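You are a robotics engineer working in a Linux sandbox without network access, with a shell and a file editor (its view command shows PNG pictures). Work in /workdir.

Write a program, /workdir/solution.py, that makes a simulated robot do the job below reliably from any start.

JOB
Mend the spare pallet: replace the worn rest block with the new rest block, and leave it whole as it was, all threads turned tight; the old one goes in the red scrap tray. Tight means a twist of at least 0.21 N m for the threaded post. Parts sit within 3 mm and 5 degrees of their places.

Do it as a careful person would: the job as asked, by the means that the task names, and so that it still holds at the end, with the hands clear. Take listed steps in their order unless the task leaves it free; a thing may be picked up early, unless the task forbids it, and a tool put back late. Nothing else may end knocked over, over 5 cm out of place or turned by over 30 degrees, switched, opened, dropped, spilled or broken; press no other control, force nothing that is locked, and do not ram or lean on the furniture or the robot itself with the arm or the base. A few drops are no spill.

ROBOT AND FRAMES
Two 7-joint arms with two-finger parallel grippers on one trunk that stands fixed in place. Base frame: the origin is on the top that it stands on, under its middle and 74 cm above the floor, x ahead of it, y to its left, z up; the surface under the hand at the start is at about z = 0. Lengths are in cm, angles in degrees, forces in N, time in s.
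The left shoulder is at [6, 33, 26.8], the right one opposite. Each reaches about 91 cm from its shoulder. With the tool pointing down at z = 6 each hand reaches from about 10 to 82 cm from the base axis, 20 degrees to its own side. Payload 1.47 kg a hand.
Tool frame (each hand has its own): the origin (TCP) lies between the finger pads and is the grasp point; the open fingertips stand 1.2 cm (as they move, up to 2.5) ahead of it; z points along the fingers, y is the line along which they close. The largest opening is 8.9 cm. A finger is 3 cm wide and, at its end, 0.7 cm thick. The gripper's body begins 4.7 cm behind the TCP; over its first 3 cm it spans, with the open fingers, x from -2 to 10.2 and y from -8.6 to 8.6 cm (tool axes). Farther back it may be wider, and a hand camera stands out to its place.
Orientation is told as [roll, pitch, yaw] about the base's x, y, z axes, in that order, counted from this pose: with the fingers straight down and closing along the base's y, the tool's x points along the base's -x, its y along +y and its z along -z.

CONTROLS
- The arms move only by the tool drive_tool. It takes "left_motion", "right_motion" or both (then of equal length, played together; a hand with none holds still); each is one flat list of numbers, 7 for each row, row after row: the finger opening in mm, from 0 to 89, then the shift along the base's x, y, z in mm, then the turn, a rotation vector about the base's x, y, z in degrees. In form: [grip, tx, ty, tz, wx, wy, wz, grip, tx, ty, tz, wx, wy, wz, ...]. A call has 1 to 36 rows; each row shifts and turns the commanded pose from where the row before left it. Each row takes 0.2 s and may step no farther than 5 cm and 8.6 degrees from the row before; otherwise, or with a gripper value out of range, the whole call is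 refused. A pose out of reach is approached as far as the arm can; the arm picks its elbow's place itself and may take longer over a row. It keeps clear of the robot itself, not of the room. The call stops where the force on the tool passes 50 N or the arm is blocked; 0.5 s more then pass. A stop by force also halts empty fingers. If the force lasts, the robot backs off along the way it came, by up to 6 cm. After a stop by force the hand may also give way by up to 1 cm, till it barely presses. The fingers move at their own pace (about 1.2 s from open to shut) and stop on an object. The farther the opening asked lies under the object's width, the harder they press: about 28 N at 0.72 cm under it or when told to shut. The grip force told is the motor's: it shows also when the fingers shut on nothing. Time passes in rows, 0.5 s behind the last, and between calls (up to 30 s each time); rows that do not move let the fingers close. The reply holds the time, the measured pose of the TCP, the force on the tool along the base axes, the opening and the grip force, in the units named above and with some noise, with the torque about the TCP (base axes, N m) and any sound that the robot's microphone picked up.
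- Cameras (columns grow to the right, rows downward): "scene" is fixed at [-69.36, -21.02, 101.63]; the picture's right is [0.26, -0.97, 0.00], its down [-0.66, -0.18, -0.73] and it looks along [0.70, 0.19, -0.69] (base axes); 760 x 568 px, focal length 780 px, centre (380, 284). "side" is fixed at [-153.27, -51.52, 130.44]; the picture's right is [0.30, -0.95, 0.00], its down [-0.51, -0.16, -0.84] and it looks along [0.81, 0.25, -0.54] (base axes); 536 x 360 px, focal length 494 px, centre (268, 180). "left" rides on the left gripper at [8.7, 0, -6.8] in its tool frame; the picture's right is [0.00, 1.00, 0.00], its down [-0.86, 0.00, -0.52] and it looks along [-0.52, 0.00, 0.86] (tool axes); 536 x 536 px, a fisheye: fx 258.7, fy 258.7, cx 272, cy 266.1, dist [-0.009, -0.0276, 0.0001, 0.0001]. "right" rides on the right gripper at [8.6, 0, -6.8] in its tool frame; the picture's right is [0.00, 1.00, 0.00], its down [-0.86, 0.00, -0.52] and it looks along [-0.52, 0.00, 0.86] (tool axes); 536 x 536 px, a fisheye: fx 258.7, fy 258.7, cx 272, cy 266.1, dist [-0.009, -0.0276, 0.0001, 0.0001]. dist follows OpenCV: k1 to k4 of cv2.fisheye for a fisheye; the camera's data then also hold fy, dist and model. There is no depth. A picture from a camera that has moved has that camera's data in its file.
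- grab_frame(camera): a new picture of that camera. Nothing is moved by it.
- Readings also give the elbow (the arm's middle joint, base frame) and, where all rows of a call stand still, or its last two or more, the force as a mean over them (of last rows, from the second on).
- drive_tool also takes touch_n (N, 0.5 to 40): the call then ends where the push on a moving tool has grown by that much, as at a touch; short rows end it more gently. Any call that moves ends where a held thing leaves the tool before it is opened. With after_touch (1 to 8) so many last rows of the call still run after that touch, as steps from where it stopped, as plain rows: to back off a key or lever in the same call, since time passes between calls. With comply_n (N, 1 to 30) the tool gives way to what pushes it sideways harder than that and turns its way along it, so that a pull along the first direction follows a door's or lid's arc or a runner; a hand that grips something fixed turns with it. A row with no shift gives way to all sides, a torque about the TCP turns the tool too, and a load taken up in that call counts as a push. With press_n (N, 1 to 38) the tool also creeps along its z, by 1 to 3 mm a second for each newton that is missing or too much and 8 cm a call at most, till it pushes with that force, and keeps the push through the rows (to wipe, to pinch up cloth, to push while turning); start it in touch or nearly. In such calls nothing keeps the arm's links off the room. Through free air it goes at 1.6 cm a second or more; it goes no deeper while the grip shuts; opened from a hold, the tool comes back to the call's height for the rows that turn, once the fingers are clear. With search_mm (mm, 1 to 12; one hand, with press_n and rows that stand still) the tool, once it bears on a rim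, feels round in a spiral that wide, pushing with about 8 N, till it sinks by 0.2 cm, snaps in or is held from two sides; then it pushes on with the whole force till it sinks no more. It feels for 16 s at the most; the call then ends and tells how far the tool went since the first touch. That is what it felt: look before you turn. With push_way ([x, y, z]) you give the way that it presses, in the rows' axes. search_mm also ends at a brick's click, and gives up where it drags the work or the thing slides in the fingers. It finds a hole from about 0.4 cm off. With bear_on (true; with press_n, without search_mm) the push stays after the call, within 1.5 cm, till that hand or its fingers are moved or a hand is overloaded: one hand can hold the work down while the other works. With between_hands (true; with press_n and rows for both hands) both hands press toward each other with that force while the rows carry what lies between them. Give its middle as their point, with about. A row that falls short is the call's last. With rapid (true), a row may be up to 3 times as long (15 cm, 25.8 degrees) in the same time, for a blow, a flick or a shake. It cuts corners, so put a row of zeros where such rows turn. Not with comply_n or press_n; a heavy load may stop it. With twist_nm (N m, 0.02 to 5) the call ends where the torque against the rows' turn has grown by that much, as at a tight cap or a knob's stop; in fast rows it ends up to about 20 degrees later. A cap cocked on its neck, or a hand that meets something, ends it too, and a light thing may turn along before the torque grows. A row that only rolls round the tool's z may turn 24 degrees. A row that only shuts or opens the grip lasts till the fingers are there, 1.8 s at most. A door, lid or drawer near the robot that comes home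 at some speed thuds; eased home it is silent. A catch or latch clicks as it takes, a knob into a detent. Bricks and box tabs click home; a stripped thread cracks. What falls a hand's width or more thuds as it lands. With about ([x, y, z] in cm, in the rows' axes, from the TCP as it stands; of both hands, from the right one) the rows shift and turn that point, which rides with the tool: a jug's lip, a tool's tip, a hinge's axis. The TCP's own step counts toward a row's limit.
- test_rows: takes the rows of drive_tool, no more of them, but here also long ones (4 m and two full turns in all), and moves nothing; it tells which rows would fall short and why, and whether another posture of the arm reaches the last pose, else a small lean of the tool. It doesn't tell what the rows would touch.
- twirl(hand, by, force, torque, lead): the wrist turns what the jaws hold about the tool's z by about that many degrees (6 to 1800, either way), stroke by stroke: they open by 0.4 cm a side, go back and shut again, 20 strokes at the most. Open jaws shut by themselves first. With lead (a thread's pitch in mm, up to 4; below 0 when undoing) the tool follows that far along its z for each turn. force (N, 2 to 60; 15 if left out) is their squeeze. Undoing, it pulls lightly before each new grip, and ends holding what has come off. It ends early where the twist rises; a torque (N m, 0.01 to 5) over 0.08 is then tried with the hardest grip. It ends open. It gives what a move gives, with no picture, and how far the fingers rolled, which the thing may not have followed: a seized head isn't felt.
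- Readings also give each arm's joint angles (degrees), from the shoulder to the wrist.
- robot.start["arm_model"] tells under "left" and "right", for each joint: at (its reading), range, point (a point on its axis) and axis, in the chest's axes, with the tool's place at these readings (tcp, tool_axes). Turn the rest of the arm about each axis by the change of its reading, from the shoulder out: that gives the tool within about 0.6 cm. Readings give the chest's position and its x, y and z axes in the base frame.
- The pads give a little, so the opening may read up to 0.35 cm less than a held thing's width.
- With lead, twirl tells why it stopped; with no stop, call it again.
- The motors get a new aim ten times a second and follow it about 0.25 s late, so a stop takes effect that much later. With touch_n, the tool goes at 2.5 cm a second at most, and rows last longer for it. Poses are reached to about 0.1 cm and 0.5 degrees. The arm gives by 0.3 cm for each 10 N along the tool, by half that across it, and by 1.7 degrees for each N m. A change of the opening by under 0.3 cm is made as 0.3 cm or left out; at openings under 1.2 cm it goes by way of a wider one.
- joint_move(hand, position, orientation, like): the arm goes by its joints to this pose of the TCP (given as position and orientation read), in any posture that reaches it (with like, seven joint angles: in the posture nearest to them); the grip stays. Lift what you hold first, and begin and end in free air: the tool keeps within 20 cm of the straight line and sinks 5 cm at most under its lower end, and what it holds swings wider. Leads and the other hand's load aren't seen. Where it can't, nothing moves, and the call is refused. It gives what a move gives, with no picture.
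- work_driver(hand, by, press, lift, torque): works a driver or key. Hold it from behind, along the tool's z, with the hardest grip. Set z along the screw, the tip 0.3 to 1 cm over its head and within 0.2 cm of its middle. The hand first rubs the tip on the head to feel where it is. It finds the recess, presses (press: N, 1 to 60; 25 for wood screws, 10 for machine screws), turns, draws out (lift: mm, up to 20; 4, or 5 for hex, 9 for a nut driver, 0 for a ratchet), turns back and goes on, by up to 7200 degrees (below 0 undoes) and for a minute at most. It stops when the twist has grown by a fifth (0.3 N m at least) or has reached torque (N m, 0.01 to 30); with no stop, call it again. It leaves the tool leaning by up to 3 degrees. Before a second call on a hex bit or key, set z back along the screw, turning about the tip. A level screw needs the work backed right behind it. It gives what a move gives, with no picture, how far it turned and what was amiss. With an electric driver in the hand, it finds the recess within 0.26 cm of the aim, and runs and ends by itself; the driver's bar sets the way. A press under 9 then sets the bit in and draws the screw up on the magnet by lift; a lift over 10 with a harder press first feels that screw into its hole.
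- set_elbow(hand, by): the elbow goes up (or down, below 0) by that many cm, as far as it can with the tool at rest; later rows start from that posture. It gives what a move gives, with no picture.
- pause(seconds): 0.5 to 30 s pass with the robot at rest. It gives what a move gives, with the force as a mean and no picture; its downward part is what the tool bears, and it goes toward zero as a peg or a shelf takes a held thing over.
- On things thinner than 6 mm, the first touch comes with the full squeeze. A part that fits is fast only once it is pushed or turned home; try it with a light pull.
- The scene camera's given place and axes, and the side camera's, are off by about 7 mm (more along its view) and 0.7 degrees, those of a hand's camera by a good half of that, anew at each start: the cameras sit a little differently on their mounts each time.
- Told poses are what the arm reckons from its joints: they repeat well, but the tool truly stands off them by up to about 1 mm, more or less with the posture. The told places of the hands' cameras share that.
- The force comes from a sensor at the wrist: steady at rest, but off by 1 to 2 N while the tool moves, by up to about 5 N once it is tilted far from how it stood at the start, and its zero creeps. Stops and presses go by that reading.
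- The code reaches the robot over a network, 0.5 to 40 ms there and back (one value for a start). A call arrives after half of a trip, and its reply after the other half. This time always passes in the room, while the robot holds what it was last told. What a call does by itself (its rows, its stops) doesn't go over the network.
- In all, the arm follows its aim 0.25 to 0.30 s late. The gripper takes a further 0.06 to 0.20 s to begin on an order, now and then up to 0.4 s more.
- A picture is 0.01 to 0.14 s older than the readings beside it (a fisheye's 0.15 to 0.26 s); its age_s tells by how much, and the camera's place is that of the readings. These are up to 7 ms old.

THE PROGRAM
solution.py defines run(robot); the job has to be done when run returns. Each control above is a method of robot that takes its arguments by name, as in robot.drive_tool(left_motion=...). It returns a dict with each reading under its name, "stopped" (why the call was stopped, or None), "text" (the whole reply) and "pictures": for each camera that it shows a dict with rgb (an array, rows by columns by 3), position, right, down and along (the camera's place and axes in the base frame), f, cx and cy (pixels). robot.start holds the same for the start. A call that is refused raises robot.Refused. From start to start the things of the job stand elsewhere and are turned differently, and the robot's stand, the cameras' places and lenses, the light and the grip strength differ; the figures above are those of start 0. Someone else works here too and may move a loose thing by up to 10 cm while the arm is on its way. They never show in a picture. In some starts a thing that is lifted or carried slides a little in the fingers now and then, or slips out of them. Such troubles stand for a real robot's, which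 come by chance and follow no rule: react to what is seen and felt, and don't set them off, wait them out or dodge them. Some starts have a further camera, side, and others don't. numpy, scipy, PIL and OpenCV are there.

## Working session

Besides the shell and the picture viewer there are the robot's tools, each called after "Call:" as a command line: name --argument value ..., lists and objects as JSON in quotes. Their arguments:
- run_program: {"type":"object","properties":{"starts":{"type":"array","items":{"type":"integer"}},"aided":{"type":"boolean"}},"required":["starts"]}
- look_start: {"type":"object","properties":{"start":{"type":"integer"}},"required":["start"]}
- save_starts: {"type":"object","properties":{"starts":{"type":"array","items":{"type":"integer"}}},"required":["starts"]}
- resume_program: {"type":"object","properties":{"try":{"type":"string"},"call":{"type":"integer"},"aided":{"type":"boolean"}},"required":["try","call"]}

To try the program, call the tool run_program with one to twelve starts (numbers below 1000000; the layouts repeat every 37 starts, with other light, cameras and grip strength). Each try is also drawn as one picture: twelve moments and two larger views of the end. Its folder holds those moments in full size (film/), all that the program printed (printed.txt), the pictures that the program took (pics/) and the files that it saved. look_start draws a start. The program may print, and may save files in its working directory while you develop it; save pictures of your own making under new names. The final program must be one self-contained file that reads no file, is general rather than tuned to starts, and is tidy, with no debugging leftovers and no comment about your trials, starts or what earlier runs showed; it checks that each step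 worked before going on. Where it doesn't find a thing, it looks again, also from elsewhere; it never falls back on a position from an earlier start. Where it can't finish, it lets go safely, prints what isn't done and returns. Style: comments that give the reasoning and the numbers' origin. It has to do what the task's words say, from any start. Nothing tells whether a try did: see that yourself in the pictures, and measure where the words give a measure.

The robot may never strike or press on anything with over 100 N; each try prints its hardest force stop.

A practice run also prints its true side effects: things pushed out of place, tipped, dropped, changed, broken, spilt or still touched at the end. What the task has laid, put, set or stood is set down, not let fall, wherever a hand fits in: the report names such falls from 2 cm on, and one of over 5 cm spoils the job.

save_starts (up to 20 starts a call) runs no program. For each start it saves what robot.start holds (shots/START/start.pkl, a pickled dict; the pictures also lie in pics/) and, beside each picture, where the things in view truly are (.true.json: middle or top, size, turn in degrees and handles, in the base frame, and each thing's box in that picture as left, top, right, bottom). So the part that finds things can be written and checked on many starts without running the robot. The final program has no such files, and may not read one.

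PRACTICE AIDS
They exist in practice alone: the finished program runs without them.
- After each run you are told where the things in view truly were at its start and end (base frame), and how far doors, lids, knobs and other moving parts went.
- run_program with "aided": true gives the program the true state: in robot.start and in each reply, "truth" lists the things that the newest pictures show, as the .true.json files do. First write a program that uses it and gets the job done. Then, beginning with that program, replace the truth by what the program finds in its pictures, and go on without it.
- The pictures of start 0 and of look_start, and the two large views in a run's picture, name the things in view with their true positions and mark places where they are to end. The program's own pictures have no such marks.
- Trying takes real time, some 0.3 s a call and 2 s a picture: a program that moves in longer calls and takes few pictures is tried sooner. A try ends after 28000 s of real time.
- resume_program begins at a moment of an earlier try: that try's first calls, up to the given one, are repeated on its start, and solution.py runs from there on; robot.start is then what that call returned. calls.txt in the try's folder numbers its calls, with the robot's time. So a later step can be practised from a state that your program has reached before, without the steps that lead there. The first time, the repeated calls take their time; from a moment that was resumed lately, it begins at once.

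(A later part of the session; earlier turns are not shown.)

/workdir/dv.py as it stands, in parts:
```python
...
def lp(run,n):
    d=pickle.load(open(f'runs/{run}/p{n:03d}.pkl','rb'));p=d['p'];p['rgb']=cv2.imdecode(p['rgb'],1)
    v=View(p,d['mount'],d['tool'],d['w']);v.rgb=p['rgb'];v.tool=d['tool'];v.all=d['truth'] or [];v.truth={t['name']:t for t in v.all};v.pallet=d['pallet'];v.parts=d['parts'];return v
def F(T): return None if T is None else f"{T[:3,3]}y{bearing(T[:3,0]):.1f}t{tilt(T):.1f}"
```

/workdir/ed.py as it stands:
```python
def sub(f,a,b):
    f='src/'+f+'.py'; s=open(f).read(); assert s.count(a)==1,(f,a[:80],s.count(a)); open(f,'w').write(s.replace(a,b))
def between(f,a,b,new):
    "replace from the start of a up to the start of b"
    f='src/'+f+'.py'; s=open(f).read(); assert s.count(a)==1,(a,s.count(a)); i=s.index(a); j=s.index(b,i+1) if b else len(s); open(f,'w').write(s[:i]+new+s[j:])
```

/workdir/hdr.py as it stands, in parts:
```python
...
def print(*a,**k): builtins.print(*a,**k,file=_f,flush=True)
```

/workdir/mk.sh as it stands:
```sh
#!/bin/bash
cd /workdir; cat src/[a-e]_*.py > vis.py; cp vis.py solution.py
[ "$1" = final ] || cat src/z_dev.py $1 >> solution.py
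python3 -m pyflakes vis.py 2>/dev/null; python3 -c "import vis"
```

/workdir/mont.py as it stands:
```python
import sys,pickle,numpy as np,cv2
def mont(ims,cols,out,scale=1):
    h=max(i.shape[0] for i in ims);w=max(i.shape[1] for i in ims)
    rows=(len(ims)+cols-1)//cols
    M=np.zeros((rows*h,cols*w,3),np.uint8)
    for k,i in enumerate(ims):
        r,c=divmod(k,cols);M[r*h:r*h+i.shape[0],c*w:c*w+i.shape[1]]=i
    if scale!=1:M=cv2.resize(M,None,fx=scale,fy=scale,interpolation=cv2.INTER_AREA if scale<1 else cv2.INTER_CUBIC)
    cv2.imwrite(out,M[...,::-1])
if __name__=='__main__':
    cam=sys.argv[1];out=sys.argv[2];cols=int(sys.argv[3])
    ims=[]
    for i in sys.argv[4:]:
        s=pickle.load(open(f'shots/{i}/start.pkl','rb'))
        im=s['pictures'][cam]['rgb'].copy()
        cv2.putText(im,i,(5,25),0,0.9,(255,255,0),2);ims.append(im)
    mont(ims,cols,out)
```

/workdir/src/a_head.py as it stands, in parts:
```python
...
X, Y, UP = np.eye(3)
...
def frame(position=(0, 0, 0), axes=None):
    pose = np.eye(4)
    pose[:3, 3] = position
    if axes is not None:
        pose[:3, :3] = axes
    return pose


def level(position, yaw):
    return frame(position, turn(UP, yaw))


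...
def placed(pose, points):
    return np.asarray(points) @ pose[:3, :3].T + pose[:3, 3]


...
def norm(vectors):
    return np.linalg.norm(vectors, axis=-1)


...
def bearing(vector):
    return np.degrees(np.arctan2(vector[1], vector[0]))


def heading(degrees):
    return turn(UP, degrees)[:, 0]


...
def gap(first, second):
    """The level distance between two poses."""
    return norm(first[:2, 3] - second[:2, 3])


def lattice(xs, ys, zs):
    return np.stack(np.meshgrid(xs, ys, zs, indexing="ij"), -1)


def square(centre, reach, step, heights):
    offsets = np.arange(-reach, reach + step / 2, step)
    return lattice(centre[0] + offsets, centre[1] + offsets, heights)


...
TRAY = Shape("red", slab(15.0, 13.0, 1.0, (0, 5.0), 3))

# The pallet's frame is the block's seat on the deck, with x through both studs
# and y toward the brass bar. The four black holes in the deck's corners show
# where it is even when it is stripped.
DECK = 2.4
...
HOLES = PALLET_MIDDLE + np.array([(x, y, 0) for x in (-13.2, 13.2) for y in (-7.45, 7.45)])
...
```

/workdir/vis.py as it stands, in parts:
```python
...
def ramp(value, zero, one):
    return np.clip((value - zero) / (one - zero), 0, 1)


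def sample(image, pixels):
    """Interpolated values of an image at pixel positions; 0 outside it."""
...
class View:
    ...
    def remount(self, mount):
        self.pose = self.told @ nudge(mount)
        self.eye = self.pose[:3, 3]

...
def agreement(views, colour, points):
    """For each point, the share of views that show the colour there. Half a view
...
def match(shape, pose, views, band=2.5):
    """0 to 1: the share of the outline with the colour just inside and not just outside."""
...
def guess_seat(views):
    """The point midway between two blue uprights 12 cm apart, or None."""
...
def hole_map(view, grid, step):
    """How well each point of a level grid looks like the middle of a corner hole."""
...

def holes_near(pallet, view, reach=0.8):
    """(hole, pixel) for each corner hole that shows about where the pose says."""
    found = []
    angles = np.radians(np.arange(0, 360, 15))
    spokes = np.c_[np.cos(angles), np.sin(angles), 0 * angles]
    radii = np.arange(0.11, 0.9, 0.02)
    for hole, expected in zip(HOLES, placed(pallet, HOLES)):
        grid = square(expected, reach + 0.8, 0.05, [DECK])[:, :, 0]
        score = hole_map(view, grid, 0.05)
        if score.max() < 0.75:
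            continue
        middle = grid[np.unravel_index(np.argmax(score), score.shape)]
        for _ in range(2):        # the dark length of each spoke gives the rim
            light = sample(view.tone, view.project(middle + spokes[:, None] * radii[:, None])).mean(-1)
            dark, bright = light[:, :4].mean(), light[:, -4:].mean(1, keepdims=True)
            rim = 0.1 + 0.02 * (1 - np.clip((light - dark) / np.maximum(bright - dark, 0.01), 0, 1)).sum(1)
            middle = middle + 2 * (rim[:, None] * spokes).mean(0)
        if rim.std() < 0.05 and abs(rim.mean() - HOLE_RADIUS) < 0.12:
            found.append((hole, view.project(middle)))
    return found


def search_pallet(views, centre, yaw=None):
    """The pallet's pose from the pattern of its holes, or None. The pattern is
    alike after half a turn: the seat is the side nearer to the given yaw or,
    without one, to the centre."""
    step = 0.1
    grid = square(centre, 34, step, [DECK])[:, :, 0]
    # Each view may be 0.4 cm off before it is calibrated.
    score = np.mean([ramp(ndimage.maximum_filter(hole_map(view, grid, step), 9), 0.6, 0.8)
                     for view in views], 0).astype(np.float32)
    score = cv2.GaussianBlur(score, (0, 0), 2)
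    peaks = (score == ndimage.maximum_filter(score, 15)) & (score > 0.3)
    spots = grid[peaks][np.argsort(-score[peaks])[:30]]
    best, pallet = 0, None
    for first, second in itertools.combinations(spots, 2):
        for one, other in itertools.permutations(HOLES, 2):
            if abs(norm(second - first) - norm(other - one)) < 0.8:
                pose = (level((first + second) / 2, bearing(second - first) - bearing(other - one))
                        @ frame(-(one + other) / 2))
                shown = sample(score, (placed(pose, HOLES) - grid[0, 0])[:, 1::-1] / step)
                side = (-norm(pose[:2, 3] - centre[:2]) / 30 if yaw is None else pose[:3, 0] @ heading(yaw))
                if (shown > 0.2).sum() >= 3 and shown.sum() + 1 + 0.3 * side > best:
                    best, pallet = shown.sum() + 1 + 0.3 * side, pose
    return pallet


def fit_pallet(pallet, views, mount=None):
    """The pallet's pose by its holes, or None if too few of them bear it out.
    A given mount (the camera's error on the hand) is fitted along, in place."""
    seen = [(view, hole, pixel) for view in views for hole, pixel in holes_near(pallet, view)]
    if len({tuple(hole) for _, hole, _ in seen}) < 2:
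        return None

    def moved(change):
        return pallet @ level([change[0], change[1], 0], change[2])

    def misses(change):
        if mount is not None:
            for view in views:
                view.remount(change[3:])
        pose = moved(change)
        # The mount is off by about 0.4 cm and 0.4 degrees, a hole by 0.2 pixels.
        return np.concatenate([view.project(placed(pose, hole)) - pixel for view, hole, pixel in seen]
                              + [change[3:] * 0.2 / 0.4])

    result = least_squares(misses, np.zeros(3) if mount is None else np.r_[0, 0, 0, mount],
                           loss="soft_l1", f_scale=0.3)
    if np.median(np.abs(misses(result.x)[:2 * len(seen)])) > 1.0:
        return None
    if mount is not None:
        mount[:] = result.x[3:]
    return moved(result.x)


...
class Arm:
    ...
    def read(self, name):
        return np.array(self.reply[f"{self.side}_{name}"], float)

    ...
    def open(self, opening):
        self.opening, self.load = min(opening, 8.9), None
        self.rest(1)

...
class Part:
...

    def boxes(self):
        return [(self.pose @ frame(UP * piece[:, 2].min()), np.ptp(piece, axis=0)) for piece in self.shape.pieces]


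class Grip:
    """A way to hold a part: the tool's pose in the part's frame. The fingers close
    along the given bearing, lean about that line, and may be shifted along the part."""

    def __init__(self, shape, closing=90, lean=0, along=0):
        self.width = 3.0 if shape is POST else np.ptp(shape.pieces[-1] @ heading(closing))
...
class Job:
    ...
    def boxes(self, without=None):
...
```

```bash
cd /workdir && sed -n 420,800p src/e_job.py; cat src/z_dev.py; cat x_drop.py
```

```text
        """Bring the open fingers round a part, checking it from afar and close up."""
        def tool():
            pose = part.pose @ grip.tool
            return pose if twist is None else self.arm.upright(pose[:3, 3], twist)

        def hover():
            return tool() @ frame(-UP * (7 if part.shape is POST else 9))

        self.arm.open(grip.opening)
        self.travel(hover())
        view = self.look()
        if self.on_pallet(part):
            self.check_pallet([view])
        if self.on_pallet(part) and part.shape is BLOCK:
            part.pose = self.pallet @ part.home   # the keeper's bed shows it better than its scuffed top
        else:
            self.confirm(part, view)
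        self.arm.line(hover() @ frame(UP * 2))
        if self.arm.line(tool(), step=0.5, rest=2, touch_n=5):
            part.lost = True
            raise Trouble("something is in the fingers' way")
        if self.confirm(part, self.look(), 0.6) > 0.5:
            self.arm.line(hover())
            raise Trouble("it has moved")

    def take(self, part, grip):
        """Pick a part up and lift it off whatever it sat on."""
        seated = self.on_pallet(part)
        if seated and part.shape is POST:
            self.unscrew(part, grip)
        else:
            self.approach(part, grip)
            self.arm.grip(grip.width)
        part.grip, part.in_hand = grip, inverse(self.arm.pose) @ part.pose
        # The pallet weighs about 28 N and is loose: a part that sticks must not lift it.
        rise = DECK + RIM[part.shape] + 0.6 - part.pose[2, 3] if seated else 1.5
        if self.arm.line(shifted(self.arm.aim, UP * rise), step=0.5, touch_n=12):
            part.in_hand, part.lost = None, True
            raise Trouble("it is stuck")

    def sight_load(self, part):
        """See how the part sits in the fingers now: it may have slid."""
        view = self.look()
        poses = [fit(part.shape, self.arm.pose @ part.in_hand @ frame(-UP * slide), [view], STANDING)
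                 for slide in (0, 1.2)]
        scores = [match(part.shape, pose, [view]) - handicap for pose, handicap in zip(poses, (0, 0.1))]
        if max(scores) > 0.5:
            part.in_hand = inverse(self.arm.pose) @ poses[np.argmax(scores)]
        return view

    def release(self, part, height):
        """Open the fingers, draw back, and see that the part stays at that height."""
        pose, part.in_hand = self.arm.pose @ part.in_hand, None
        part.pose = level([*pose[:2, 3], height], bearing(pose[:3, 0]))
        self.arm.open(self.arm.load + 1.4)
        self.arm.line(self.arm.aim @ frame(-UP * 9), step=1.5, rest=2)
        self.confirm(part, self.look())

    def set_down(self, part, goal):
        """Carry the part to the goal and lower it until it stands."""
        self.travel(shifted(goal, UP * 1.5) @ inverse(part.in_hand), part)
        self.lower(part, goal)

    def lower(self, part, goal):
        self.arm.line(shifted(goal, UP * 1.5) @ inverse(part.in_hand), step=1.2)
        if not self.arm.line(shifted(self.arm.aim, -UP * 3), step=0.3, touch_n=3):
            raise Trouble("it does not touch down")
        self.release(part, goal[2, 3])

    def fit_on(self, part, goal):
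        """Carry the part over its place on the pallet and lower it home, still held."""
        like = inverse(self.pallet @ part.home) @ goal        # which of its like turns
        bottom = DECK + HOME[part.shape] + (THREAD if part.shape is POST else 0)

        def tool(height):
            pose = self.pallet @ part.home @ level([0, 0, 0], bearing(like[:3, 0]))
            return shifted(pose, UP * (height - pose[2, 3])) @ inverse(part.in_hand)

        def proud():
            return (self.arm.pose @ part.in_hand)[2, 3] - bottom

        rim = DECK + RIM[part.shape]
        self.travel(tool(max(rim + 1.5, 7.5)), part)
        for attempt in range(4):
            self.check_pallet([self.sight_load(part)])
            self.arm.settle(tool(rim + 0.5), part.in_hand[:3, 3])
            self.arm.line(shifted(self.arm.aim, -UP * (proud() + 0.6)), step=0.3, touch_n=5)
            # The fits leave under 0.1 cm of play. A part that stops on a rim is felt
            # in; one that is home must not be, as the spiral would drag the pallet.
            for _ in range(2):
                if proud() > 0.4:
                    self.arm.rest(press_n=8, search_mm=4, push_way=[0, 0, -1])
            if proud() < 0.4:
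                return
            self.arm.line(shifted(self.arm.aim, UP * (max(rim + 1.5, 7.5) - bottom - proud())), step=0.6, rest=2)
        raise Trouble("it does not go home")

    def drag(self, part):
        """Draw a part 3.5 cm away from what it lies against. Fingertips 1.6 cm apart
        ride on a lying post without letting it roll, and fit in the keeper's window."""
        room, opening = self.room(part), 1.6
        points = placed(part.pose, shape_points(part.shape))

        def hindrance(way):       # how far things stand up into its path, or it would fall
            path = points + heading(way) * np.array([1, 2, 3.5])[:, None, None]
            drop = points[:, 2].min() - Room.at(room.heights, path[-1].mean(0))
            return (np.clip(Room.at(room.padded[1], path) - path[..., 2], 0, 1).mean()
                    + np.clip(Room.at(room.padded[2], path[-1]) - path[-1, :, 2], 0, 1).mean() + 0.1 * max(drop, 0))

        pull = heading(min(range(0, 360, 15), key=hindrance)) * 3.5
        length = bearing(part.pose[:3, 2 if part.lying else 0])
        top = np.r_[part.middle[:2], points[:, 2].max() + fingertip(opening)]
        poses = [frame(top, turn(UP, length + yaw) @ turn(Y, lean) @ DOWN) for yaw in (0, 180) for lean in (0, 20, -20)]
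        tool = min(poses, key=lambda pose: self.awkward(room, pose, opening))
        self.arm.open(opening)
        self.travel(shifted(tool, UP * 4))
        part.lost = True
        self.arm.line(shifted(tool, -UP * 3.5), step=0.5, touch_n=4)
        if part.shape is KEEPER:      # the tips are on whatever is under the window
            self.arm.line(shifted(self.arm.aim, UP * 0.25))
        self.arm.line(shifted(self.arm.aim, pull), step=0.4, rest=2, touch_n=10)
        self.arm.line(shifted(self.arm.aim, UP * 5), step=0.6)

    def let_go(self):
        """After a trouble: set down what is still held, and get the hand clear."""
        for part in self.parts:
            if part.in_hand is not None and self.arm.holds():
                with suppress(Trouble):
                    self.arm.line(shifted(self.arm.aim, UP * 2), step=0.5, rest=2, touch_n=12)
                    self.sight_load(part)
                    part.pose = self.arm.pose @ part.in_hand
                    self.set_down(part, self.plan(part, self.spots(part))[1])
            if part.in_hand is not None and self.arm.holds():
                with suppress(Trouble):       # no way to a better spot: down where it is
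                    self.arm.line(shifted(self.arm.aim, -UP * 30), step=0.5, touch_n=3)
            if part.in_hand is not None:
                part.pose, part.in_hand, part.lost = self.arm.pose @ part.in_hand, None, True
        with suppress(Trouble):
            # Empty fingers stay as they are: opening could knock over what fell beside them.
            self.arm.open(self.arm.read("gripper_width") + 1.4 * (self.arm.read("gripper_force") > 5))
            if self.arm.aim[2, 3] < 24:
                self.arm.line(self.arm.aim @ frame(-UP * 6), step=0.5, touch_n=15)

    # ------------------------------------------------------------ threads

    def centre_on(self, post, twist):
        """Put the open hand exactly on the axis of a post that is on its stud."""
        point = placed(self.pallet @ post.home, UP * 11.7)
        point[2] = post.pose[2, 3] + 11.7
        self.arm.play(self.arm.roll(twist - self.arm.polar(self.arm.aim)[3]))
        self.arm.settle(self.arm.upright(point, twist), np.zeros(3))

    def regrip(self, twist):
        """Open, turn the wrist back to the twist, and grip the post again.
        Returns the sensor's zeros for lift and torque."""
        self.arm.open(4.2)
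        poses = self.arm.roll(twist - self.arm.polar(self.arm.aim)[3])
        self.arm.play(poses + poses[-1:] * 3)
        zeros = self.arm.lift(), self.arm.read("wrist_torque")[2]
        self.arm.grip(3.0)
        return zeros

    def unscrew(self, post, grip):
        """Turn a post out, and end holding it."""
        self.approach(post, grip, -STROKE / 2)
        post.pose = fit(POST, post.pose, [self.look()], STANDING, 0.6)
        self.centre_on(post, -STROKE / 2)
        # A post that has only been put on its stud jams when it is turned out
        # at once; it comes free after a part turn inward.
        jammed = post.pose[2, 3] > DECK + HOME[POST] + THREAD - 0.15
        for _ in range(12):
            if jammed:
                self.regrip(0)
                self.arm.play(self.arm.roll(-STROKE / 2, -LEAD / 2), twist_nm=0.2)
            lift, torque = self.regrip(-STROKE / 2)
            # The arm gives by 0.3 cm for 10 N: these rises pull with 4 N while it
            # turns and with 10 N at the end, unless the post has come off.
            stroke = [shifted(pose, UP * 0.12) for pose in [self.arm.aim] + self.arm.roll(STROKE, LEAD)]
            self.arm.play(stroke + [shifted(stroke[-1], UP * 0.18)] * 4)
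            if self.arm.lift() - lift > -3.8:
                post.pose = shifted(post.pose, UP * (self.arm.pose[2, 3] - 11.7 - post.pose[2, 3]))
                return
            jammed = abs(self.arm.read("wrist_torque")[2] - torque) > 0.18
            self.arm.line(shifted(self.arm.aim, -UP * (0.3 + jammed * LEAD)))
        raise Trouble("it does not come off")

    def run_in(self, post):
        """Put a post on its stud, and turn it in to just short of the keeper plate.
        One post alone would tip the plate over the block's flange, and its far end
        would then keep the other post off its thread."""
        if self.on_pallet(post):
            self.approach(post, Grip(POST), STROKE / 2)
        else:
            # On the thread's mouth a post can lean far over, so it gets its first
            # stroke before the fingers open.
            goal = self.fetch(post)
            twist = self.arm.polar(goal @ inverse(post.in_hand))[3]
            self.fit_on(post, spun(goal, turn(UP, STROKE / 2 - twist)))
            post.pose, post.in_hand = shifted(self.pallet @ post.home, UP * (THREAD - LEAD)), None
            self.stroke_in()
            self.arm.open(5.2)
        self.centre_on(post, STROKE / 2)
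        for _ in range(int((post.pose[2, 3] - DECK - HOME[POST]) / LEAD)):
            self.regrip(STROKE / 2)
            if self.stroke_in():
                break
        if self.leave(post) > THREAD / 2:
            raise Trouble("its thread has not caught")

    def stroke_in(self):
        """Tells whether the post bears on something: running in takes under 0.05 N m."""
        return self.arm.play(self.arm.roll(-STROKE, -LEAD), twist_nm=0.1)

    def leave(self, post):
        """Let go of a post, and see how far it stands over its home."""
        self.arm.open(5.2)
        self.arm.rest(2)
        post.pose = fit(POST, shifted(self.pallet @ post.home, UP * 0.2), [self.look()], STANDING, 0.7)
        self.arm.line(shifted(self.arm.aim, UP * 8))
        return post.pose[2, 3] - DECK - HOME[POST]

    def creep(self):
        """Turn on in steps of 3 degrees, for as long as the post bears but does not
        hold firmly. Tells the torque that it bore at the end, and the turn."""
        _, zero = self.regrip(60)
        # A hand that pulls sideways makes the torque jump about. Arm and pads
        # give by some 0.03 cm a newton.
        self.arm.line(shifted(self.arm.aim, np.clip(0.03 * self.arm.read("mean force"), -0.25, 0.25) * [1, 1, 0]))
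        torques = []
        while len(torques) < 40:
            self.arm.play(self.arm.roll(-3) * 3)
            torques.append(self.arm.read("wrist_torque")[2] - zero)
            # One reading can be 0.1 N m off, so a firm stop has to show twice. The
            # fingers slip at 0.35 to 0.55 N m, well before the thread could strip.
            if len(torques) >= 3 and min(torques[-2:]) > FIRM:
                return min(torques[-2:]), 3 * len(torques)
            if len(torques) >= 4 and np.median(torques[-4:]) < 0.07 or np.median([0] * 10 + torques[-20:]) > 1.4 * TIGHT:
                break
        return np.median(torques[-10:]), 3 * len(torques)

    def tighten(self, post):
        """Turn a post until it holds. Tells how far the hand had to turn."""
        self.approach(post, Grip(POST), 60)
        self.centre_on(post, 60)
        turned = 0
        for _ in range(8):
            torque, degrees = self.creep()
            turned += degrees
            if torque > 1.25 * TIGHT:
                break
            self.regrip(STROKE / 2)
            self.stroke_in()
            turned += STROKE / 2 - self.arm.polar(self.arm.aim)[3]
        if self.leave(post) > 0.25:
            raise Trouble("it is not down on the keeper plate")
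        if torque < 1.1 * TIGHT:
            raise Trouble("it does not get tight")
        return turned

    # ------------------------------------------------------------ steps

    def attempt(self, step, action, part):
        """Do a step; after a trouble let go, look afresh and try again."""
        self.step = step
        for _ in range(7):
            try:
                for thing in self.parts:
                    if thing.lost:
                        self.recover(thing)
                return action(part)
            except Trouble as trouble:
                reason = str(trouble)
                print(f"Trouble to {step}: {reason}.")
                self.let_go()
        raise GiveUp(reason)

    def move_aside(self, part):
        grip, goal = self.plan(part, self.spots(part))
        self.take(part, grip)
        self.set_down(part, goal)

    def stand_up(self, part):
        """A part that is not level sits askew in the fingers, so it is set down first."""
        if tilt(part.pose) > 1 and not self.on_pallet(part):
            self.move_aside(part)

    def put_aside(self, part):
        if tilt(part.pose) > 1 or part.pose[2, 3] > 0.3:      # else it stands on the table already
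            self.move_aside(part)

    def scrap(self, part):
        if self.in_tray(part):
            return
        self.stand_up(part)
        floor = self.tray.pose @ frame(UP * 0.4)
        grip, goal = self.plan(part, [(floor @ level([0, 0, 0], yaw), 0) for yaw in range(0, 180, 30)])
        self.take(part, grip)
        # Over the rim's height all the way, since the tray may have been moved.
        self.arm.line(shifted(self.arm.aim, UP * max(6.5 - (self.arm.pose @ part.in_hand)[2, 3], 0)), step=1.2)
        self.travel(shifted(goal, UP * 6.5) @ inverse(part.in_hand), part)
        before = self.tray.pose
        self.confirm(self.tray, self.look(), 1.5)
        self.lower(part, shifted(goal, (self.tray.pose - before)[:3, 3]))
        if not self.in_tray(part):
            raise Trouble("it is not in the tray")

    def fetch(self, part):
        """Pick a part up for its place on the pallet; tells the pose it is to have."""
        self.stand_up(part)
        grip, goal = self.plan(part, [(self.pallet @ part.home, 0)])
        self.take(part, grip)
        return goal

    def put_on(self, part):
        if not self.on_pallet(part):
            self.fit_on(part, self.fetch(part))
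            self.release(part, DECK + HOME[part.shape])
        if not self.on_pallet(part):
            raise Trouble("it is not at its place")

    def inspect(self, _):
        """A last look from all sides at the pallet, and at the tray."""
        views = self.look_round(self.pallet[:3, 3], 28)
        self.check_pallet(views)
        for part in self.posts + [self.keeper, self.new]:
            # Only the posts show their height well; they are down only if all is.
            part.pose = fit(part.shape, self.pallet @ part.home, self.screened(views, part),
                            STANDING if part.shape is POST else FLAT)
            if match(part.shape, part.pose, views) < 0.35 or not self.on_pallet(part):
                raise Trouble(f"the {part.name} is not at its place")
        for part in (self.tray, self.worn):
            part.lost = match(part.shape, fit(part.shape, part.pose, views, FLAT), views, 1.5) < 0.3

    def mend(self):
        self.survey()
        self.reserved = self.spots(self.keeper)[0][0][:3, 3]
        for number, post in enumerate(self.posts, 1):
            self.attempt(f"take post {number} off", self.put_aside, post)
        self.attempt("take the keeper plate off", self.put_aside, self.keeper)
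        self.attempt("put the worn block in the tray", self.scrap, self.worn)
        self.attempt("put the new block on", self.put_on, self.new)
        self.attempt("put the keeper plate back", self.put_on, self.keeper)
        for number, post in enumerate(self.posts, 1):
            self.attempt(f"screw post {number} on", self.run_in, post)
        # Tightening one post can ease the other, so they take turns until one
        # holds at once: within the 25 degrees that pads and wrist give.
        for visit in range(8):
            turned = self.attempt("turn the posts tight", self.tighten, self.posts[(visit + 1) % 2])
            if visit >= 2 and turned < 25:
                break
        self.attempt("check the pallet", self.inspect, None)
        self.attempt("keep the worn block in the tray", self.scrap, self.worn)


def run(robot):
    job = Job(robot)
    try:
        job.mend()
        print("The pallet is mended.")
    except (GiveUp, Trouble) as error:
        print(f"Not done: {job.step}, and all after it ({error}).")


# ---- practice logging
import pickle, time, traceback
_log = open("log.txt", "w")
np.set_printoptions(suppress=True, linewidth=250, precision=2)
def LOG(*a): print(*a, file=_log, flush=True)
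class _Proxy:
    def __init__(s, r): s.r = r; s.start = r.start; s.Refused = r.Refused; s.n = 0; s.job = None; s.truth = []
    def __getattr__(s, name):
        def call(**k):
            r = getattr(s.r, name)(**k); s.n += 1
            if r.get('truth'): s.truth = r['truth']
            if name == 'drive_tool':
                h = 'left' if 'left_motion' in k else 'right'
                LOG(f"  #{s.n} t{r['t']} n{len(k[h+'_motion'])//7}", *[f"{a}={b}" for a, b in k.items() if 'motion' not in a], r[h+'_position'], r[h+'_orientation'], 'F', r.get(h+'_mean force', r[h+'_force']), 'T', r[h+'_wrist_torque'][2], 'w', r[h+'_gripper_width'], r[h+'_gripper_force'], 'q', [round(q) for q in r[h+'_joint angles']], ('STOP ' + r['stopped'][11:90]) if r['stopped'] else '', *[l for l in r['text'].split('\n') if l.startswith(('heard', 'the '))])
            elif name == 'grab_frame':
                LOG(f"  #{s.n} picture")
                p = dict(r['pictures'][k['camera']]); p['rgb'] = cv2.imencode('.png', p['rgb'])[1]
                pickle.dump(dict(p=p, tool=s.job.arm.pose, w=s.job.arm.read('gripper_width'), mount=s.job.mount.copy(), truth=r.get('truth'), pallet=s.job.pallet, parts=[(q.name, q.pose, q.in_hand) for q in s.job.parts]), open(f'p{s.n:03d}.pkl', 'wb'))
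            else: LOG(f"  #{s.n} {name}", r['text'][:230])
            return r
        return call
def _truth(s): return ' '.join(f"{t['name'][:4]}{t['centre']}y{t['yaw']}t{t['tilt']}" for t in s.truth if 'centre' in t and any(k in t['name'] for k in ('block','threaded','keeper')))
def _fmt(v):
    if isinstance(v, Part): return f"<{v.name} {_fmt(v.pose)}{' LOST' if v.lost else ''}{' hand ' + _fmt(v.in_hand) if v.in_hand is not None else ''}>"
    if isinstance(v, Grip): return f"<grip w{v.width:.1f} {v.tool[:3,3]} lean{180-tilt(v.tool):.0f} c{v.cost:.1f}>"
    if isinstance(v, np.ndarray) and v.shape == (4, 4): return f"{v[:3,3]}y{bearing(v[:3,0]):.1f}t{tilt(v):.1f}"
    if isinstance(v, (list, tuple)): return '(' + ' '.join(_fmt(x) for x in v[:5]) + ')'
    if isinstance(v, View): return 'view'
    if isinstance(v, (float, np.floating)): return f'{v:.2f}'
    return '' if callable(v) or isinstance(v, Shape) else str(v)
def _wrap(owner, name, before=True):
    f = getattr(owner, name) if owner else globals()[name]
    def g(*a, **k):
        args = a[1:] if owner else a
        if before: LOG('>', name, *map(_fmt, args))
        t = time.process_time()
        try: r = f(*a, **k)
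        except (Trouble, GiveUp) as e: LOG('!!', name, e); raise
        if name == 'recover': LOG('TRUTH', _fmt(args[0].middle), _truth(a[0].robot))
        if name == 'inspect': LOG('INSPECT', *[_fmt(q) for q in a[0].parts])
        LOG('<', name, *[_fmt(x) for x in args if isinstance(x, Part)], '=', _fmt(r), ('pallet ' + _fmt(a[0].pallet)) if name in ('check_pallet', 'survey') else '', f'cpu{time.process_time()-t:.1f}' if time.process_time() - t > 1 else '')
        return r
    if owner: setattr(owner, name, g)
    else: globals()[name] = g
for _n in 'attempt survey drag recover find_bore take fit_on set_down release let_go unscrew run_in tighten creep'.split(): _wrap(Job, _n)
for _n in 'choose confirm sight_load check_pallet discover inspect'.split(): _wrap(Job, _n, False)
for _n in ('search', 'fit_pallet'): _wrap(None, _n, False)
_ti = Trouble.__init__
def _ti2(self, *a): LOG('TROUBLE', *a); _ti(self, *a)
Trouble.__init__ = _ti2
_init = Job.__init__
def _init2(self, robot): _init(self, robot); robot.job = self
Job.__init__ = _init2
_run = run
def run(robot):
    p = _Proxy(robot)
    try: _run(p)
    except Exception: LOG(traceback.format_exc()); raise
    finally:
        j = p.job
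        if getattr(j, 'bare', None) is not None: pickle.dump(dict(bare=j.bare, other=j.other, mount=j.mount), open('room.pkl', 'wb'))

_P=dict(zip(('take post','take the keeper','put the worn','put the new','put the keeper','screw post'),PROB))
def _travel(self, goal, part=None):
    if not hasattr(self,'_rng'):
        self._rng=np.random.default_rng(int(abs(self.robot.start['left_position'][0]*1000+self.new.pose[0,3]*100))+SEED); self._seen=set()
    key=next((k for k in _P if self.step.startswith(k)),None) if part else None
    if key is None or self.step in self._seen: return _travel0(self,goal,part)
    self._seen.add(self.step)
    if self._rng.random()>_P[key]: return _travel0(self,goal,part)
    share=self._rng.uniform(0.1,0.9); route=self.find_route(goal,part)
    if not route: return _travel0(self,goal,part)
    a=self.arm; o,l=a.opening,a.load; rows0=a.rows
    def rows(poses):
        r=rows0(poses)
        if norm((poses[-1]-end)[:3,3])<1e-6:
            for i in range(max(len(poses)-4,0),len(poses)): r[7*i]=(l+0.35)*10
        return r
    route=route[:max(int(len(route)*share),2)]; end=route[-1]
    a.load=None; a.rows=rows
    try: a.follow(route,1.6)
    finally: del a.rows
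    LOG('DROP',key,round(share,2),_fmt(a.pose@part.in_hand))
    a.rest(2); a.load=l
    if not a.holds(): raise Trouble('it slipped out of the fingers')
    _travel0(self,goal,part)
_travel0=Job.travel; Job.travel=_travel
```

```bash
cd /workdir && cat ed.py u5.py u9.py dv.py u10.py; cat lg.sh sm.sh; cat runs/023_start24/log.txt | cut -c1-220 | head -40; ls runs/023_start24
```

```text
def sub(f,a,b):
    f='src/'+f+'.py'; s=open(f).read(); assert s.count(a)==1,(f,a[:80],s.count(a)); open(f,'w').write(s.replace(a,b))
def between(f,a,b,new):
    "replace from the start of a up to the start of b"
    f='src/'+f+'.py'; s=open(f).read(); assert s.count(a)==1,(a,s.count(a)); i=s.index(a); j=s.index(b,i+1) if b else len(s); open(f,'w').write(s[:i]+new+s[j:])
from dv import *
import os,re
def survey(run):
    L=open(f'runs/{run}/log.txt').read().split('\n')
    i=next(i for i,l in enumerate(L) if l.startswith('< survey'))
    ns=[int(re.match(r'  #(\d+)',l).group(1)) for l in L[:i] if 'picture' in l]
    nx=next(int(re.match(r'  #(\d+)',l).group(1)) for l in L[i:] if 'picture' in l)
    d=pickle.load(open(f'runs/{run}/p{nx:03d}.pkl','rb'))
    vs=[lp(run,n) for n in ns]
    for v in vs: v.remount(d['mount'])
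    return vs,d['pallet']
if __name__=='__main__':
  ims=[]
  for run in sorted(glob.glob('runs/021_*')):
    vs,P=survey(run[5:])
    g=placed(P,lattice(np.arange(-45,45,.25),np.arange(60,-25,-.25),[-DECK])[:,:,0].transpose(1,0,2))
    T=np.array([np.where(sample(v.valid,v.project(g))>.99,sample(v.tone,v.project(g)).mean(-1),np.nan) for v in vs])
    m=np.nan_to_num(np.nanmedian(T,0)); ims.append(np.dstack([np.clip((m-.5)*255,0,255).astype(np.uint8)]*3))
  mont(ims,4,'v/a.png',1)
from u5 import *
from u7 import job
class R:
    def __init__(s,side,tool):
        e=Rotation.from_matrix(tool[:3,:3]@DOWN).as_euler('xyz',degrees=True)
        s.start={f'{h}_{k}':v for h in('left','right') for k,v in dict(position=tool[:3,3] if h==side else [29,33 if h=='left' else -33,36],orientation=e,gripper_width=8.9).items()}
    def test_rows(s,**k): return {'text':'ok'}
def setup(run):
    vs,P=survey(run); ns=sorted(glob.glob(f'runs/{run}/p[0-9]*.pkl')); v=lp(run,int(ns[len(vs)][-7:-4])); j=job(v)
    side='left' if P[1,3]>0 else 'right'; r=R(side,vs[-1].tool); j.arm=Arm(r,side); j.idle=Arm(r,'left' if side=='right' else 'right')
    j.posts=j.parts[:2]; j.keeper,j.worn,j.tray,j.new=j.parts[2:]
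    j.bare,j.leaflet=bare_table(vs,P),find_leaflet(vs,P)
    known = ndimage.distance_transform_edt(Room(j.boxes()).heights == 0) * Room.STEP
    j.other = 3.0 * ~j.bare * (known > 1.5)
    return j
if __name__=='__main__':
  ims=[];seen=set()
  for run in sorted(glob.glob('runs/02[01]_*')+glob.glob('runs/01[6-9]_*'))[::-1]:
    s=int(run.split('start')[1])
    if s in seen: continue
    try: j=setup(run[5:])
    except Exception as e: continue
    seen.add(s); out=f'{s}'
    j.reserved=j.spots(j.keeper)[0][0][:3,3]
    for q in j.posts+[j.keeper]:
        sp=j.spots(q); g,goal=j.choose(q,sp); q.pose=goal; out+=f" {(inverse(j.pallet)@goal)[:2,3].round()} c{sp[0][1]:.0f} l{180-tilt(g.tool):.0f} z{g.tool[2,3]:.2f} t{j.room(q).tightness(placed(goal@g.tool,hand_points(g.opening)))}"
    j.worn.pose=j.tray.pose@frame(UP*.4)
    g,goal=j.choose(j.new,[(j.pallet,0)]); out+=f" new l{180-tilt(g.tool):.0f} z{g.tool[2,3]:.2f} w{g.width:.1f} t{j.room(j.new).tightness(placed(j.new.pose@g.tool,hand_points(g.opening)))} tw{j.arm.polar(j.new.pose@g.tool)[3]:.0f}"
    print(out)
    H=j.room().heights; im=np.dstack([np.clip(H*25,0,255),np.clip(H*9,0,255),j.bare*90]).astype(np.uint8)[::-1,::-1]; ims.append(im.copy()); cv2.putText(ims[-1],str(s),(3,20),0,.7,(255,255,255),2)
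  mont(ims,5,'v/a.png',1)
from vis import *
import pickle,glob,time
from mont import mont
np.set_printoptions(suppress=True,linewidth=200,precision=2)
def toolpose(r,h): return frame(r[h+'_position'],Rotation.from_euler('xyz',r[h+'_orientation'],degrees=True).as_matrix()@np.diag([-1,1,-1.]))
def ld(f,mount=np.zeros(6)):
    r=pickle.load(open(f,'rb'));(h,p),=r['pictures'].items()
    v=View(p,mount,toolpose(r['reading'],h),r['reading'][h+'_gripper_width']) if h in('left','right') else View(p)
    v.rgb=p['rgb'];v.truth={t['name']:t for t in r.get('truth',[])};v.all=r.get('truth',[]);v.tool=toolpose(r['reading'],h) if h in('left','right') else None
    return v
def draw(v,items,s=1):
    im=cv2.resize(v.rgb,None,fx=s,fy=s,interpolation=cv2.INTER_CUBIC).copy()
    e=cv2.morphologyEx(cv2.resize(v.valid,None,fx=s,fy=s,interpolation=cv2.INTER_NEAREST),cv2.MORPH_GRADIENT,np.ones((2,2)));im[e>0]=(255,0,255)
    for sh,T in items:
        if T is None: continue
        for p in outline(sh,T,v)[1]: cv2.circle(im,tuple(int(round(x)) for x in (p+.5)*s-.5),1,(0,255,0),-1)
    return im
def lp(run,n):
    d=pickle.load(open(f'runs/{run}/p{n:03d}.pkl','rb'));p=d['p'];p['rgb']=cv2.imdecode(p['rgb'],1)
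    v=View(p,d['mount'],d['tool'],d['w']);v.rgb=p['rgb'];v.tool=d['tool'];v.all=d['truth'] or [];v.truth={t['name']:t for t in v.all};v.pallet=d['pallet'];v.parts=d['parts'];return v
def F(T): return None if T is None else f"{T[:3,3]}y{bearing(T[:3,0]):.1f}t{tilt(T):.1f}"
from dv import *
import sys
ims=[]
for a in sys.argv[1:]:
    run,n=a.split(':')
    if n=='f': ims.append(cv2.resize(cv2.imread(sorted(glob.glob(f'runs/{run}/film/11_*'))[0])[...,::-1],(600,536))); continue
    if n.startswith('-'): n=sorted(glob.glob(f'runs/{run}/p[0-9]*.pkl'))[int(n)][-7:-4]
    v=lp(run,int(n)); its=[]
    for nm,p,h in v.parts:
        sh=POST if nm=='post' else KEEPER if 'keeper' in nm else TRAY if 'tray' in nm else BLOCK
        its.append((sh,p if h is None else v.tool@h))
    ims.append(draw(v,its,1))
mont(ims,3,'v/a.png',1)
#!/bin/bash
# compact log: ./lg.sh dir [from] [to]
f=runs/$1/log.txt
awk -v a=${2:-0} -v b=${3:-99999} '/^  #/{n=substr($1,2)+0} n>=a && n<=b' $f | grep -v 'test_rows' | sed -e 's/ q \[.*\] / /; s/ q \[[^]]*\]//; s/, / /g; s/  */ /g' | cut -c1-${W:-200}
#!/bin/bash
# summary of drops and troubles
for d in runs/$1*; do echo "== $d"; grep -E '^(DROP|TROUBLE|< recover|TRUTH|> drag|Traceback|[A-Za-z]*Error)|left the tool' $d/log.txt | python3 -c "
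import sys,re,numpy as np
for l in sys.stdin:
    l=re.sub(r' +',' ',l.strip()).replace(', ',' ')
    if l.startswith('TRUTH'):
        m=np.array(re.search(r'\[(.*?)\]',l).group(1).split(),float)
        T=re.findall(r'(\w+) ?\[([^\]]*)\](y\S+)',l[l.index(']')+1:])
        if T:
            t=min(T,key=lambda t:np.linalg.norm(np.array(t[1].split(),float)-m)); print('   truth',t[0],t[2],'err',np.round(m-np.array(t[1].split(),float),1))
    elif 'left the tool' in l: print(' NATURAL',l[:60])
    else: print(' '+l[:90].replace('= None',''))
" | uniq -c | sed 's/^ *1 //' | head -${N:-40}; done
> survey
  #1 t0.9 n1 [31.84, -3.72, 38.63] [0.0, 0.0, 0.0] F [0.0, -0.01, 0.01] T 0.0 w 8.9 0.0 q [51, -5, 3, 96, 0, 89, -125] 
  #2 t3.1 n8 [19.21, 14.21, 38.62] [0.0, 0.0, 0.1] F [-0.45, 0.61, -0.05] T 0.0 w 8.9 0.1 q [51, -46, 2, 128, 1, 98, -127] 
  #3 t12.3 n19 touch_n=8 [28.92, 33.06, 38.66] [0.0, 0.2, 54.8] F [0.1, 0.0, 0.2] T 0.01 w 8.9 0.1 q [28, -49, -14, 128, -11, 100, -109] 
  #4 t13.3 n2 [38.69, -51.07, 36.0] [0.0, 0.0, 0.0] F [0.1, -0.4, -0.1] T 0.0 w 8.9 0.1 q [-63, -23, 27, 115, 10, 86, 141] 
  #5 t14.0 n1 [38.7, -51.06, 35.99] [0.0, 0.0, 0.0] F [0.13, -0.31, 0.02] T 0.01 w 8.9 0.0 q [-63, -23, 27, 115, 10, 86, 141] 
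  #6 test_rows every row is in reach
  #7 t16.8 n11 [28.05, -29.41, 28.93] [0.1, 0.0, 69.3] F [-0.26, 0.29, 0.13] T 0.0 w 8.9 0.0 q [-28, -59, 23, 146, 20, 90, 95] 
  #8 picture
  #9 test_rows every row is in reach
  #10 t19.4 n10 [28.08, -29.41, 28.94] [0.2, -0.1, 129.4] F [0.2, -0.08, 0.12] T 0.0 w 8.9 0.1 q [-10, -54, 12, 147, 10, 86, 48] 
  #11 picture
  #12 test_rows every row is in reach
  #13 t22.1 n10 [28.07, -29.37, 28.93] [0.0, -0.2, -171.0] F [0.05, -0.25, 0.25] T 0.0 w 8.9 0.1 q [9, -52, 0, 147, 0, 85, 0] 
  #14 picture
  #15 test_rows every row is in reach
  #16 t24.7 n10 [28.12, -29.33, 28.99] [-0.1, 0.2, -110.9] F [0.17, -0.12, 0.29] T 0.0 w 8.9 0.0 q [27, -54, -11, 147, -9, 86, -48] 
  #17 picture
  #18 test_rows every row is in reach
  #19 t27.4 n10 [28.12, -29.38, 28.98] [0.0, 0.2, -50.7] F [0.14, -0.21, 0.36] T 0.0 w 8.9 0.0 q [45, -58, -22, 146, -18, 90, -96] 
  #20 picture
  #21 t28.8 n2 [28.09, -29.4, 35.98] [0.1, 0.2, -50.8] F [0.0, -0.1, 0.5] T 0.0 w 8.9 0.1 q [46, -54, -19, 133, -15, 99, -97] 
  #22 t29.9 n3 [28.09, -29.39, 35.97] [0.0, 0.2, -50.8] F [0.15, -0.16, 0.39] T 0.0 w 8.9 0.1 q [46, -54, -19, 133, -15, 99, -97] 
  #23 t31.9 n4 touch_n=8 [28.43, -33.05, 36.03] [-0.1, 0.1, -60.1] F [-0.1, 0.0, 0.6] T 0.0 w 8.9 0.0 q [42, -55, -21, 133, -17, 100, -94] 
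  #24 t32.6 n1 [28.93, 33.04, 38.66] [0.0, 0.2, 54.7] F [0.08, 0.03, 0.07] T 0.0 w 8.9 0.1 q [28, -49, -14, 128, -11, 100, -109] 
  #25 t33.4 n1 [28.93, 33.04, 38.66] [0.0, 0.2, 54.7] F [0.07, 0.03, 0.11] T 0.0 w 8.9 0.0 q [28, -49, -14, 128, -11, 100, -109] 
  #26 test_rows every row is in reach
  #27 t35.6 n8 [25.84, 16.24, 36.02] [-0.1, -0.2, 30.0] F [-0.27, -0.23, 0.14] T -0.01 w 8.9 0.1 q [42, -42, -1, 131, -1, 91, -109] 
  #28 picture
  #29 test_rows every row is in reach
  #30 t39.4 n16 [25.91, 16.26, 36.02] [-0.1, -0.2, 140.0] F [0.03, 0.11, 0.17] T 0.0 w 8.9 0.1 q [10, -45, 18, 130, 13, 94, -17] 
  #31 picture
  #32 test_rows every row is in reach
  #33 t43.3 n16 [25.87, 16.28, 36.01] [0.0, 0.0, -109.9] F [0.09, 0.18, 0.05] T 0.0 w 8.9 0.1 q [-25, -58, 33, 128, 28, 104, 72] 
  #34 picture
  #35 t44.1 n1 [25.88, 16.28, 36.0] [0.0, 0.0, -109.9] F [0.1, 0.2, 0.01] T 0.0 w 8.9 0.0 q [-25, -58, 33, 128, 28, 104, 72] 
  #36 t45.2 n3 [23.61, 18.2, 35.98] [0.0, 0.0, -109.9] F [-0.24, 0.33, -0.03] T 0.0 w 8.9 0.0 q [-22, -62, 29, 131, 26, 106, 70] 
  #37 t52.2 n14 touch_n=8 [28.97, 33.05, 35.96] [-0.3, -0.2, -70.0] F [0.0, 0.0, 0.1] T 0.01 w 8.9 0.1 q [-43, -54, 22, 132, 18, 100, 83] 
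  #38 t52.9 n1 [28.4, -33.0, 36.0] [-0.1, 0.1, -60.0] F [-0.03, -0.23, 0.22] T 0.0 w 8.9 0.1 q [42, -55, -21, 133, -17, 100, -94] 
  #39 t53.7 n1 [28.4, -33.0, 36.0] [-0.1, 0.1, -60.0] F [-0.05, -0.25, 0.24] T 0.0 w 8.9 0.0 q [42, -55, -21, 133, -17, 100, -94] 
calls.txt
film
film.png
log.txt
p008.pkl
p011.pkl
p014.pkl
p017.pkl
p020.pkl
p028.pkl
p031.pkl
p034.pkl
p042.pkl
p045.pkl
p048.pkl
p051.pkl
p054.pkl
p062.pkl
p065.pkl
p068.pkl
p076.pkl
p079.pkl
p082.pkl
p085.pkl
p088.pkl
pics
printed.txt
room.pkl
solution.py
```

```bash
cd /workdir && python3 - <<'E'
from dv import *
vs=[lp('023_start24',n) for n in (8,11,14,17,20)]
for t in vs[2].all: print(t['name'],t.get('centre'),t.get('yaw'))
seat=guess_seat(vs); print(seat)
grid = lattice(np.arange(0, 70, 0.75), np.arange(-65, 65, 0.75), np.linspace(6, 17.5, 6))
blue = ndimage.maximum_filter(agreement(vs, "blue", grid).mean(2), 2); print(blue.max())
for v in vs: print(v.shows['blue'].sum(), v.valid.mean())
if seat is not None:
    P=search_pallet(vs,seat); print(F(P))
    if P is not None:
        for v in vs: print(len(holes_near(P,v)))
        m=np.zeros(6); print(F(fit_pallet(P,vs,m)),m)
mont([v.rgb for v in vs[:3]]+[np.dstack([(v.shows['blue']*255).astype(np.uint8)]*3) for v in vs[:3]],3,'v/a.png',1)
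E
grep -v '^  #' runs/023_start24/log.txt | head -20
```

```text
new rest block [27.2, -51.3, 3.3] 23.0
keeper plate [27.0, -29.6, 4.1] -45.0
threaded post [22.8, -25.3, 11.5] -45.0
threaded post [31.3, -33.8, 11.5] -45.0
worn rest block [27.0, -29.6, 5.7] -45.0
red scrap tray None -37.0
spare pallet [30.7, -25.8, 3.0] -45.0
post stand [12.8, -10.4, 1.5] -28.0
scrap tray [59.4, -42.8, 2.5] -37.0
leaflet [55.0, -0.3, 13.3] -51.0
[ 27. -29.   0.]
0.90723014
5093.0166 0.5747731
4458.8022 0.57472086
4619.8833 0.5756641
4755.863 0.57572675
4325.272 0.57532996
None
> survey
!! survey the pallet is nowhere to be seen
```

```bash
cd /workdir && python3 - <<'E'
from dv import *
vs=[lp('023_start24',n) for n in (8,11,14,17,20)]
P=level([27.0,-29.6,2.4],-45)
for v in vs:
    out=[]
    for e in placed(P,HOLES):
        g=square(e,2.5,0.1,[DECK])[:,:,0]; s=hole_map(v,g,0.1); i=np.unravel_index(np.argmax(s),s.shape)
        out.append(f"{s.max():.2f} {(g[i]-e)[:2]}")
    print(out)
step=.1
grid = square(np.array([27,-29,0]), 34, step, [DECK])[:, :, 0]
score = np.mean([ramp(ndimage.maximum_filter(hole_map(view, grid, step), 9), 0.6, 0.8) for view in vs], 0).astype(np.float32)
score = cv2.GaussianBlur(score, (0, 0), 2)
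peaks = (score == ndimage.maximum_filter(score, 15)) & (score > 0.3)
print(peaks.sum(), grid[peaks][np.argsort(-score[peaks])[:40]][:,:2].tolist(), np.sort(-score[peaks])[:40]); print(placed(P,HOLES))
E
```

```text
['0.94 [ 0.9 -0.4]', '0.95 [ 1.1 -0.3]', '0.96 [ 1.1 -0.8]', '0.95 [ 1.4 -0.6]']
['0.61 [0.8 0.9]', '0.95 [1.  1.1]', '0.95 [0.9 0.4]', '0.95 [1.2 0.5]']
['0.29 [-1.5 -1.7]', '0.94 [-0.1  1.6]', '0.96 [-0.1  1. ]', '0.94 [0.2 1.1]']
['0.93 [-1.4  0.7]', '0.97 [-1.   0.8]', '0.94 [-1.1  0.3]', '0.94 [-0.8  0.4]']
['0.97 [-1.2 -0.5]', '0.95 [-0.9 -0.4]', '0.31 [-1.7 -1.6]', '0.95 [-0.8 -0.8]']
0 [] []
[[ 16.11 -21.82   2.4 ]
 [ 26.65 -11.29   2.4 ]
 [ 34.78 -40.49   2.4 ]
 [ 45.31 -29.95   2.4 ]]
```

```bash
cd /workdir && python3 - <<'E'
from ed import *
between('b_vis','def search_pallet','def fit_pallet','''def hole_pattern(view, centre, yaw):
    """(score, pose) of the best fit of the pallet's holes to those in one view."""
    step = 0.1
    grid = square(centre, 34, step, [DECK])[:, :, 0]
    score = hole_map(view, grid, step).astype(np.float32)
    peaks = (score == ndimage.maximum_filter(score, 15)) & (score > 0.7)
    spots = grid[peaks][np.argsort(-score[peaks])[:30]]
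    # A camera that is a degree off on its mount distorts the pattern by about 0.5 cm.
    score = ndimage.maximum_filter(score, 15)
    found = []
    for first, second in itertools.combinations(spots, 2):
        for one, other in itertools.permutations(HOLES, 2):
            if abs(norm(second - first) - norm(other - one)) < 1.2:
                pose = (level((first + second) / 2, bearing(second - first) - bearing(other - one))
                        @ frame(-(one + other) / 2))
                shown = sample(score, (placed(pose, HOLES) - grid[0, 0])[:, 1::-1] / step)
                side = -norm(pose[:2, 3] - centre[:2]) / 30 if yaw is None else pose[:3, 0] @ heading(yaw)
                if (shown > 0.7).sum() >= 3:
                    found.append((shown.sum() + 0.3 * side, pose))
    return max(found, key=lambda pair: pair[0], default=(0, None))


def search_pallet(views, centre, yaw=None):
    """The pallet's pose from the pattern of its holes, or None. The pattern is
    alike after half a turn: the seat is the side nearer to the given yaw or,
    without one, to the centre."""
    found = sorted((hole_pattern(view, centre, yaw) for view in views), key=lambda pair: -pair[0])
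    best = found[0][1]
    if best is None:
        return None
    alike = [pose[:3, 3] for _, pose in found if pose is not None and gap(pose, best) < 5]
    return frame(np.mean(alike, 0), best[:3, :3])


''')
sub('b_vis','''    seen = [(view, hole, pixel) for view in views for hole, pixel in holes_near(pallet, view)]
''','''    reach = 0.8 if mount is None else 3.0     # an unknown mount can shift a view by 2 cm
    seen = [(view, hole, pixel) for view in views for hole, pixel in holes_near(pallet, view, reach)]
''')
sub('b_vis','def holes_near(pallet, view, reach=0.8):','def holes_near(pallet, view, reach):')
sub('e_job','''    def boxes(self):
        return [(self.pose @ frame(UP * piece[:, 2].min()), np.ptp(piece, axis=0)) for piece in self.shape.pieces]
''','''    def boxes(self):
        if self.shape is TRAY:        # its floor, and walls of under 1 cm
            length, width, height = TRAY.size
            return [(self.pose, (length, width, FLOOR))] + [
                (self.pose @ frame(place * side), size) for side in (-1, 1)
                for place, size in ((X * (length - 1) / 2, (1, width, height)),
                                    (Y * (width - 1) / 2, (length, 1, height)))]
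        return [(self.pose @ frame(UP * piece[:, 2].min()), np.ptp(piece, axis=0)) for piece in self.shape.pieces]
''')
sub('a_head','''
# The pallet's frame is''','''FLOOR = 0.4               # the height of the tray's floor

# The pallet's frame is''')
sub('e_job','frame(UP * 0.4)\n        grip','frame(UP * FLOOR)\n        grip')
E
./mk.sh; cat > u14.py <<'E'
from dv import *
import re,sys
from multiprocessing import Pool
def one(run):
    L=open(f'runs/{run}/log.txt').read().split('\n')
    ns=[int(re.match(r'  #(\d+)',l).group(1)) for l in L if l.endswith('picture')][:5]
    try: vs=[lp(run,n) for n in ns]
    except Exception as e: return f'{run} {e}'
    for v in vs: v.remount(np.zeros(6))
    t=time.time(); seat=guess_seat(vs); P=search_pallet(vs,seat); m=np.zeros(6); Q=fit_pallet(P,vs,m)
    k=[x for v in vs for x in v.all if 'worn' in x['name']][0]
    return f"{run} {F(P)} {F(Q)} err {Q[:2,3]-k['centre'][:2]} m {m} n {sum(len(holes_near(Q,v,.8)) for v in vs)} {time.time()-t:.1f}"
runs=sorted(r[5:] for r in glob.glob('runs/02[0-3]_*'))
with Pool(4) as p:
    for o in p.imap(one,runs): print(o)
E
nproc; python3 u14.py
```

```text
2
020_start0 [27.07 22.02  2.4 ]y-135.3t0.0 [27.1  22.25  2.4 ]y-135.1t0.0 err [ 0.1  -0.25] m [ 0.01  0.06  0.55  0.03 -0.34 -0.23] n 17 1.6multiprocessing.pool.RemoteTraceback: 
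"""
Traceback (most recent call last):
  File "/workdir/u14.py", line 10, in one
    t=time.time(); seat=guess_seat(vs); P=search_pallet(vs,seat); m=np.zeros(6); Q=fit_pallet(P,vs,m)
                        ~~~~~~~~~~^^^^
  File "/workdir/vis.py", line 417, in guess_seat
    blue = ndimage.maximum_filter(agreement(views, "blue", grid).mean(2), 2)
                                  ^^^^^^^^^^^^^^^^^^^^^^^^^^^^^^^^^^^
AttributeError: 'float' object has no attribute 'mean'
"""

The above exception was the direct cause of the following exception:

Traceback (most recent call last):
  File "/workdir/u14.py", line 15, in <module>
    for o in p.imap(one,runs): print(o)
             ~~~~~~^^^^^^^^^^
AttributeError: 'float' object has no attribute 'mean'
```

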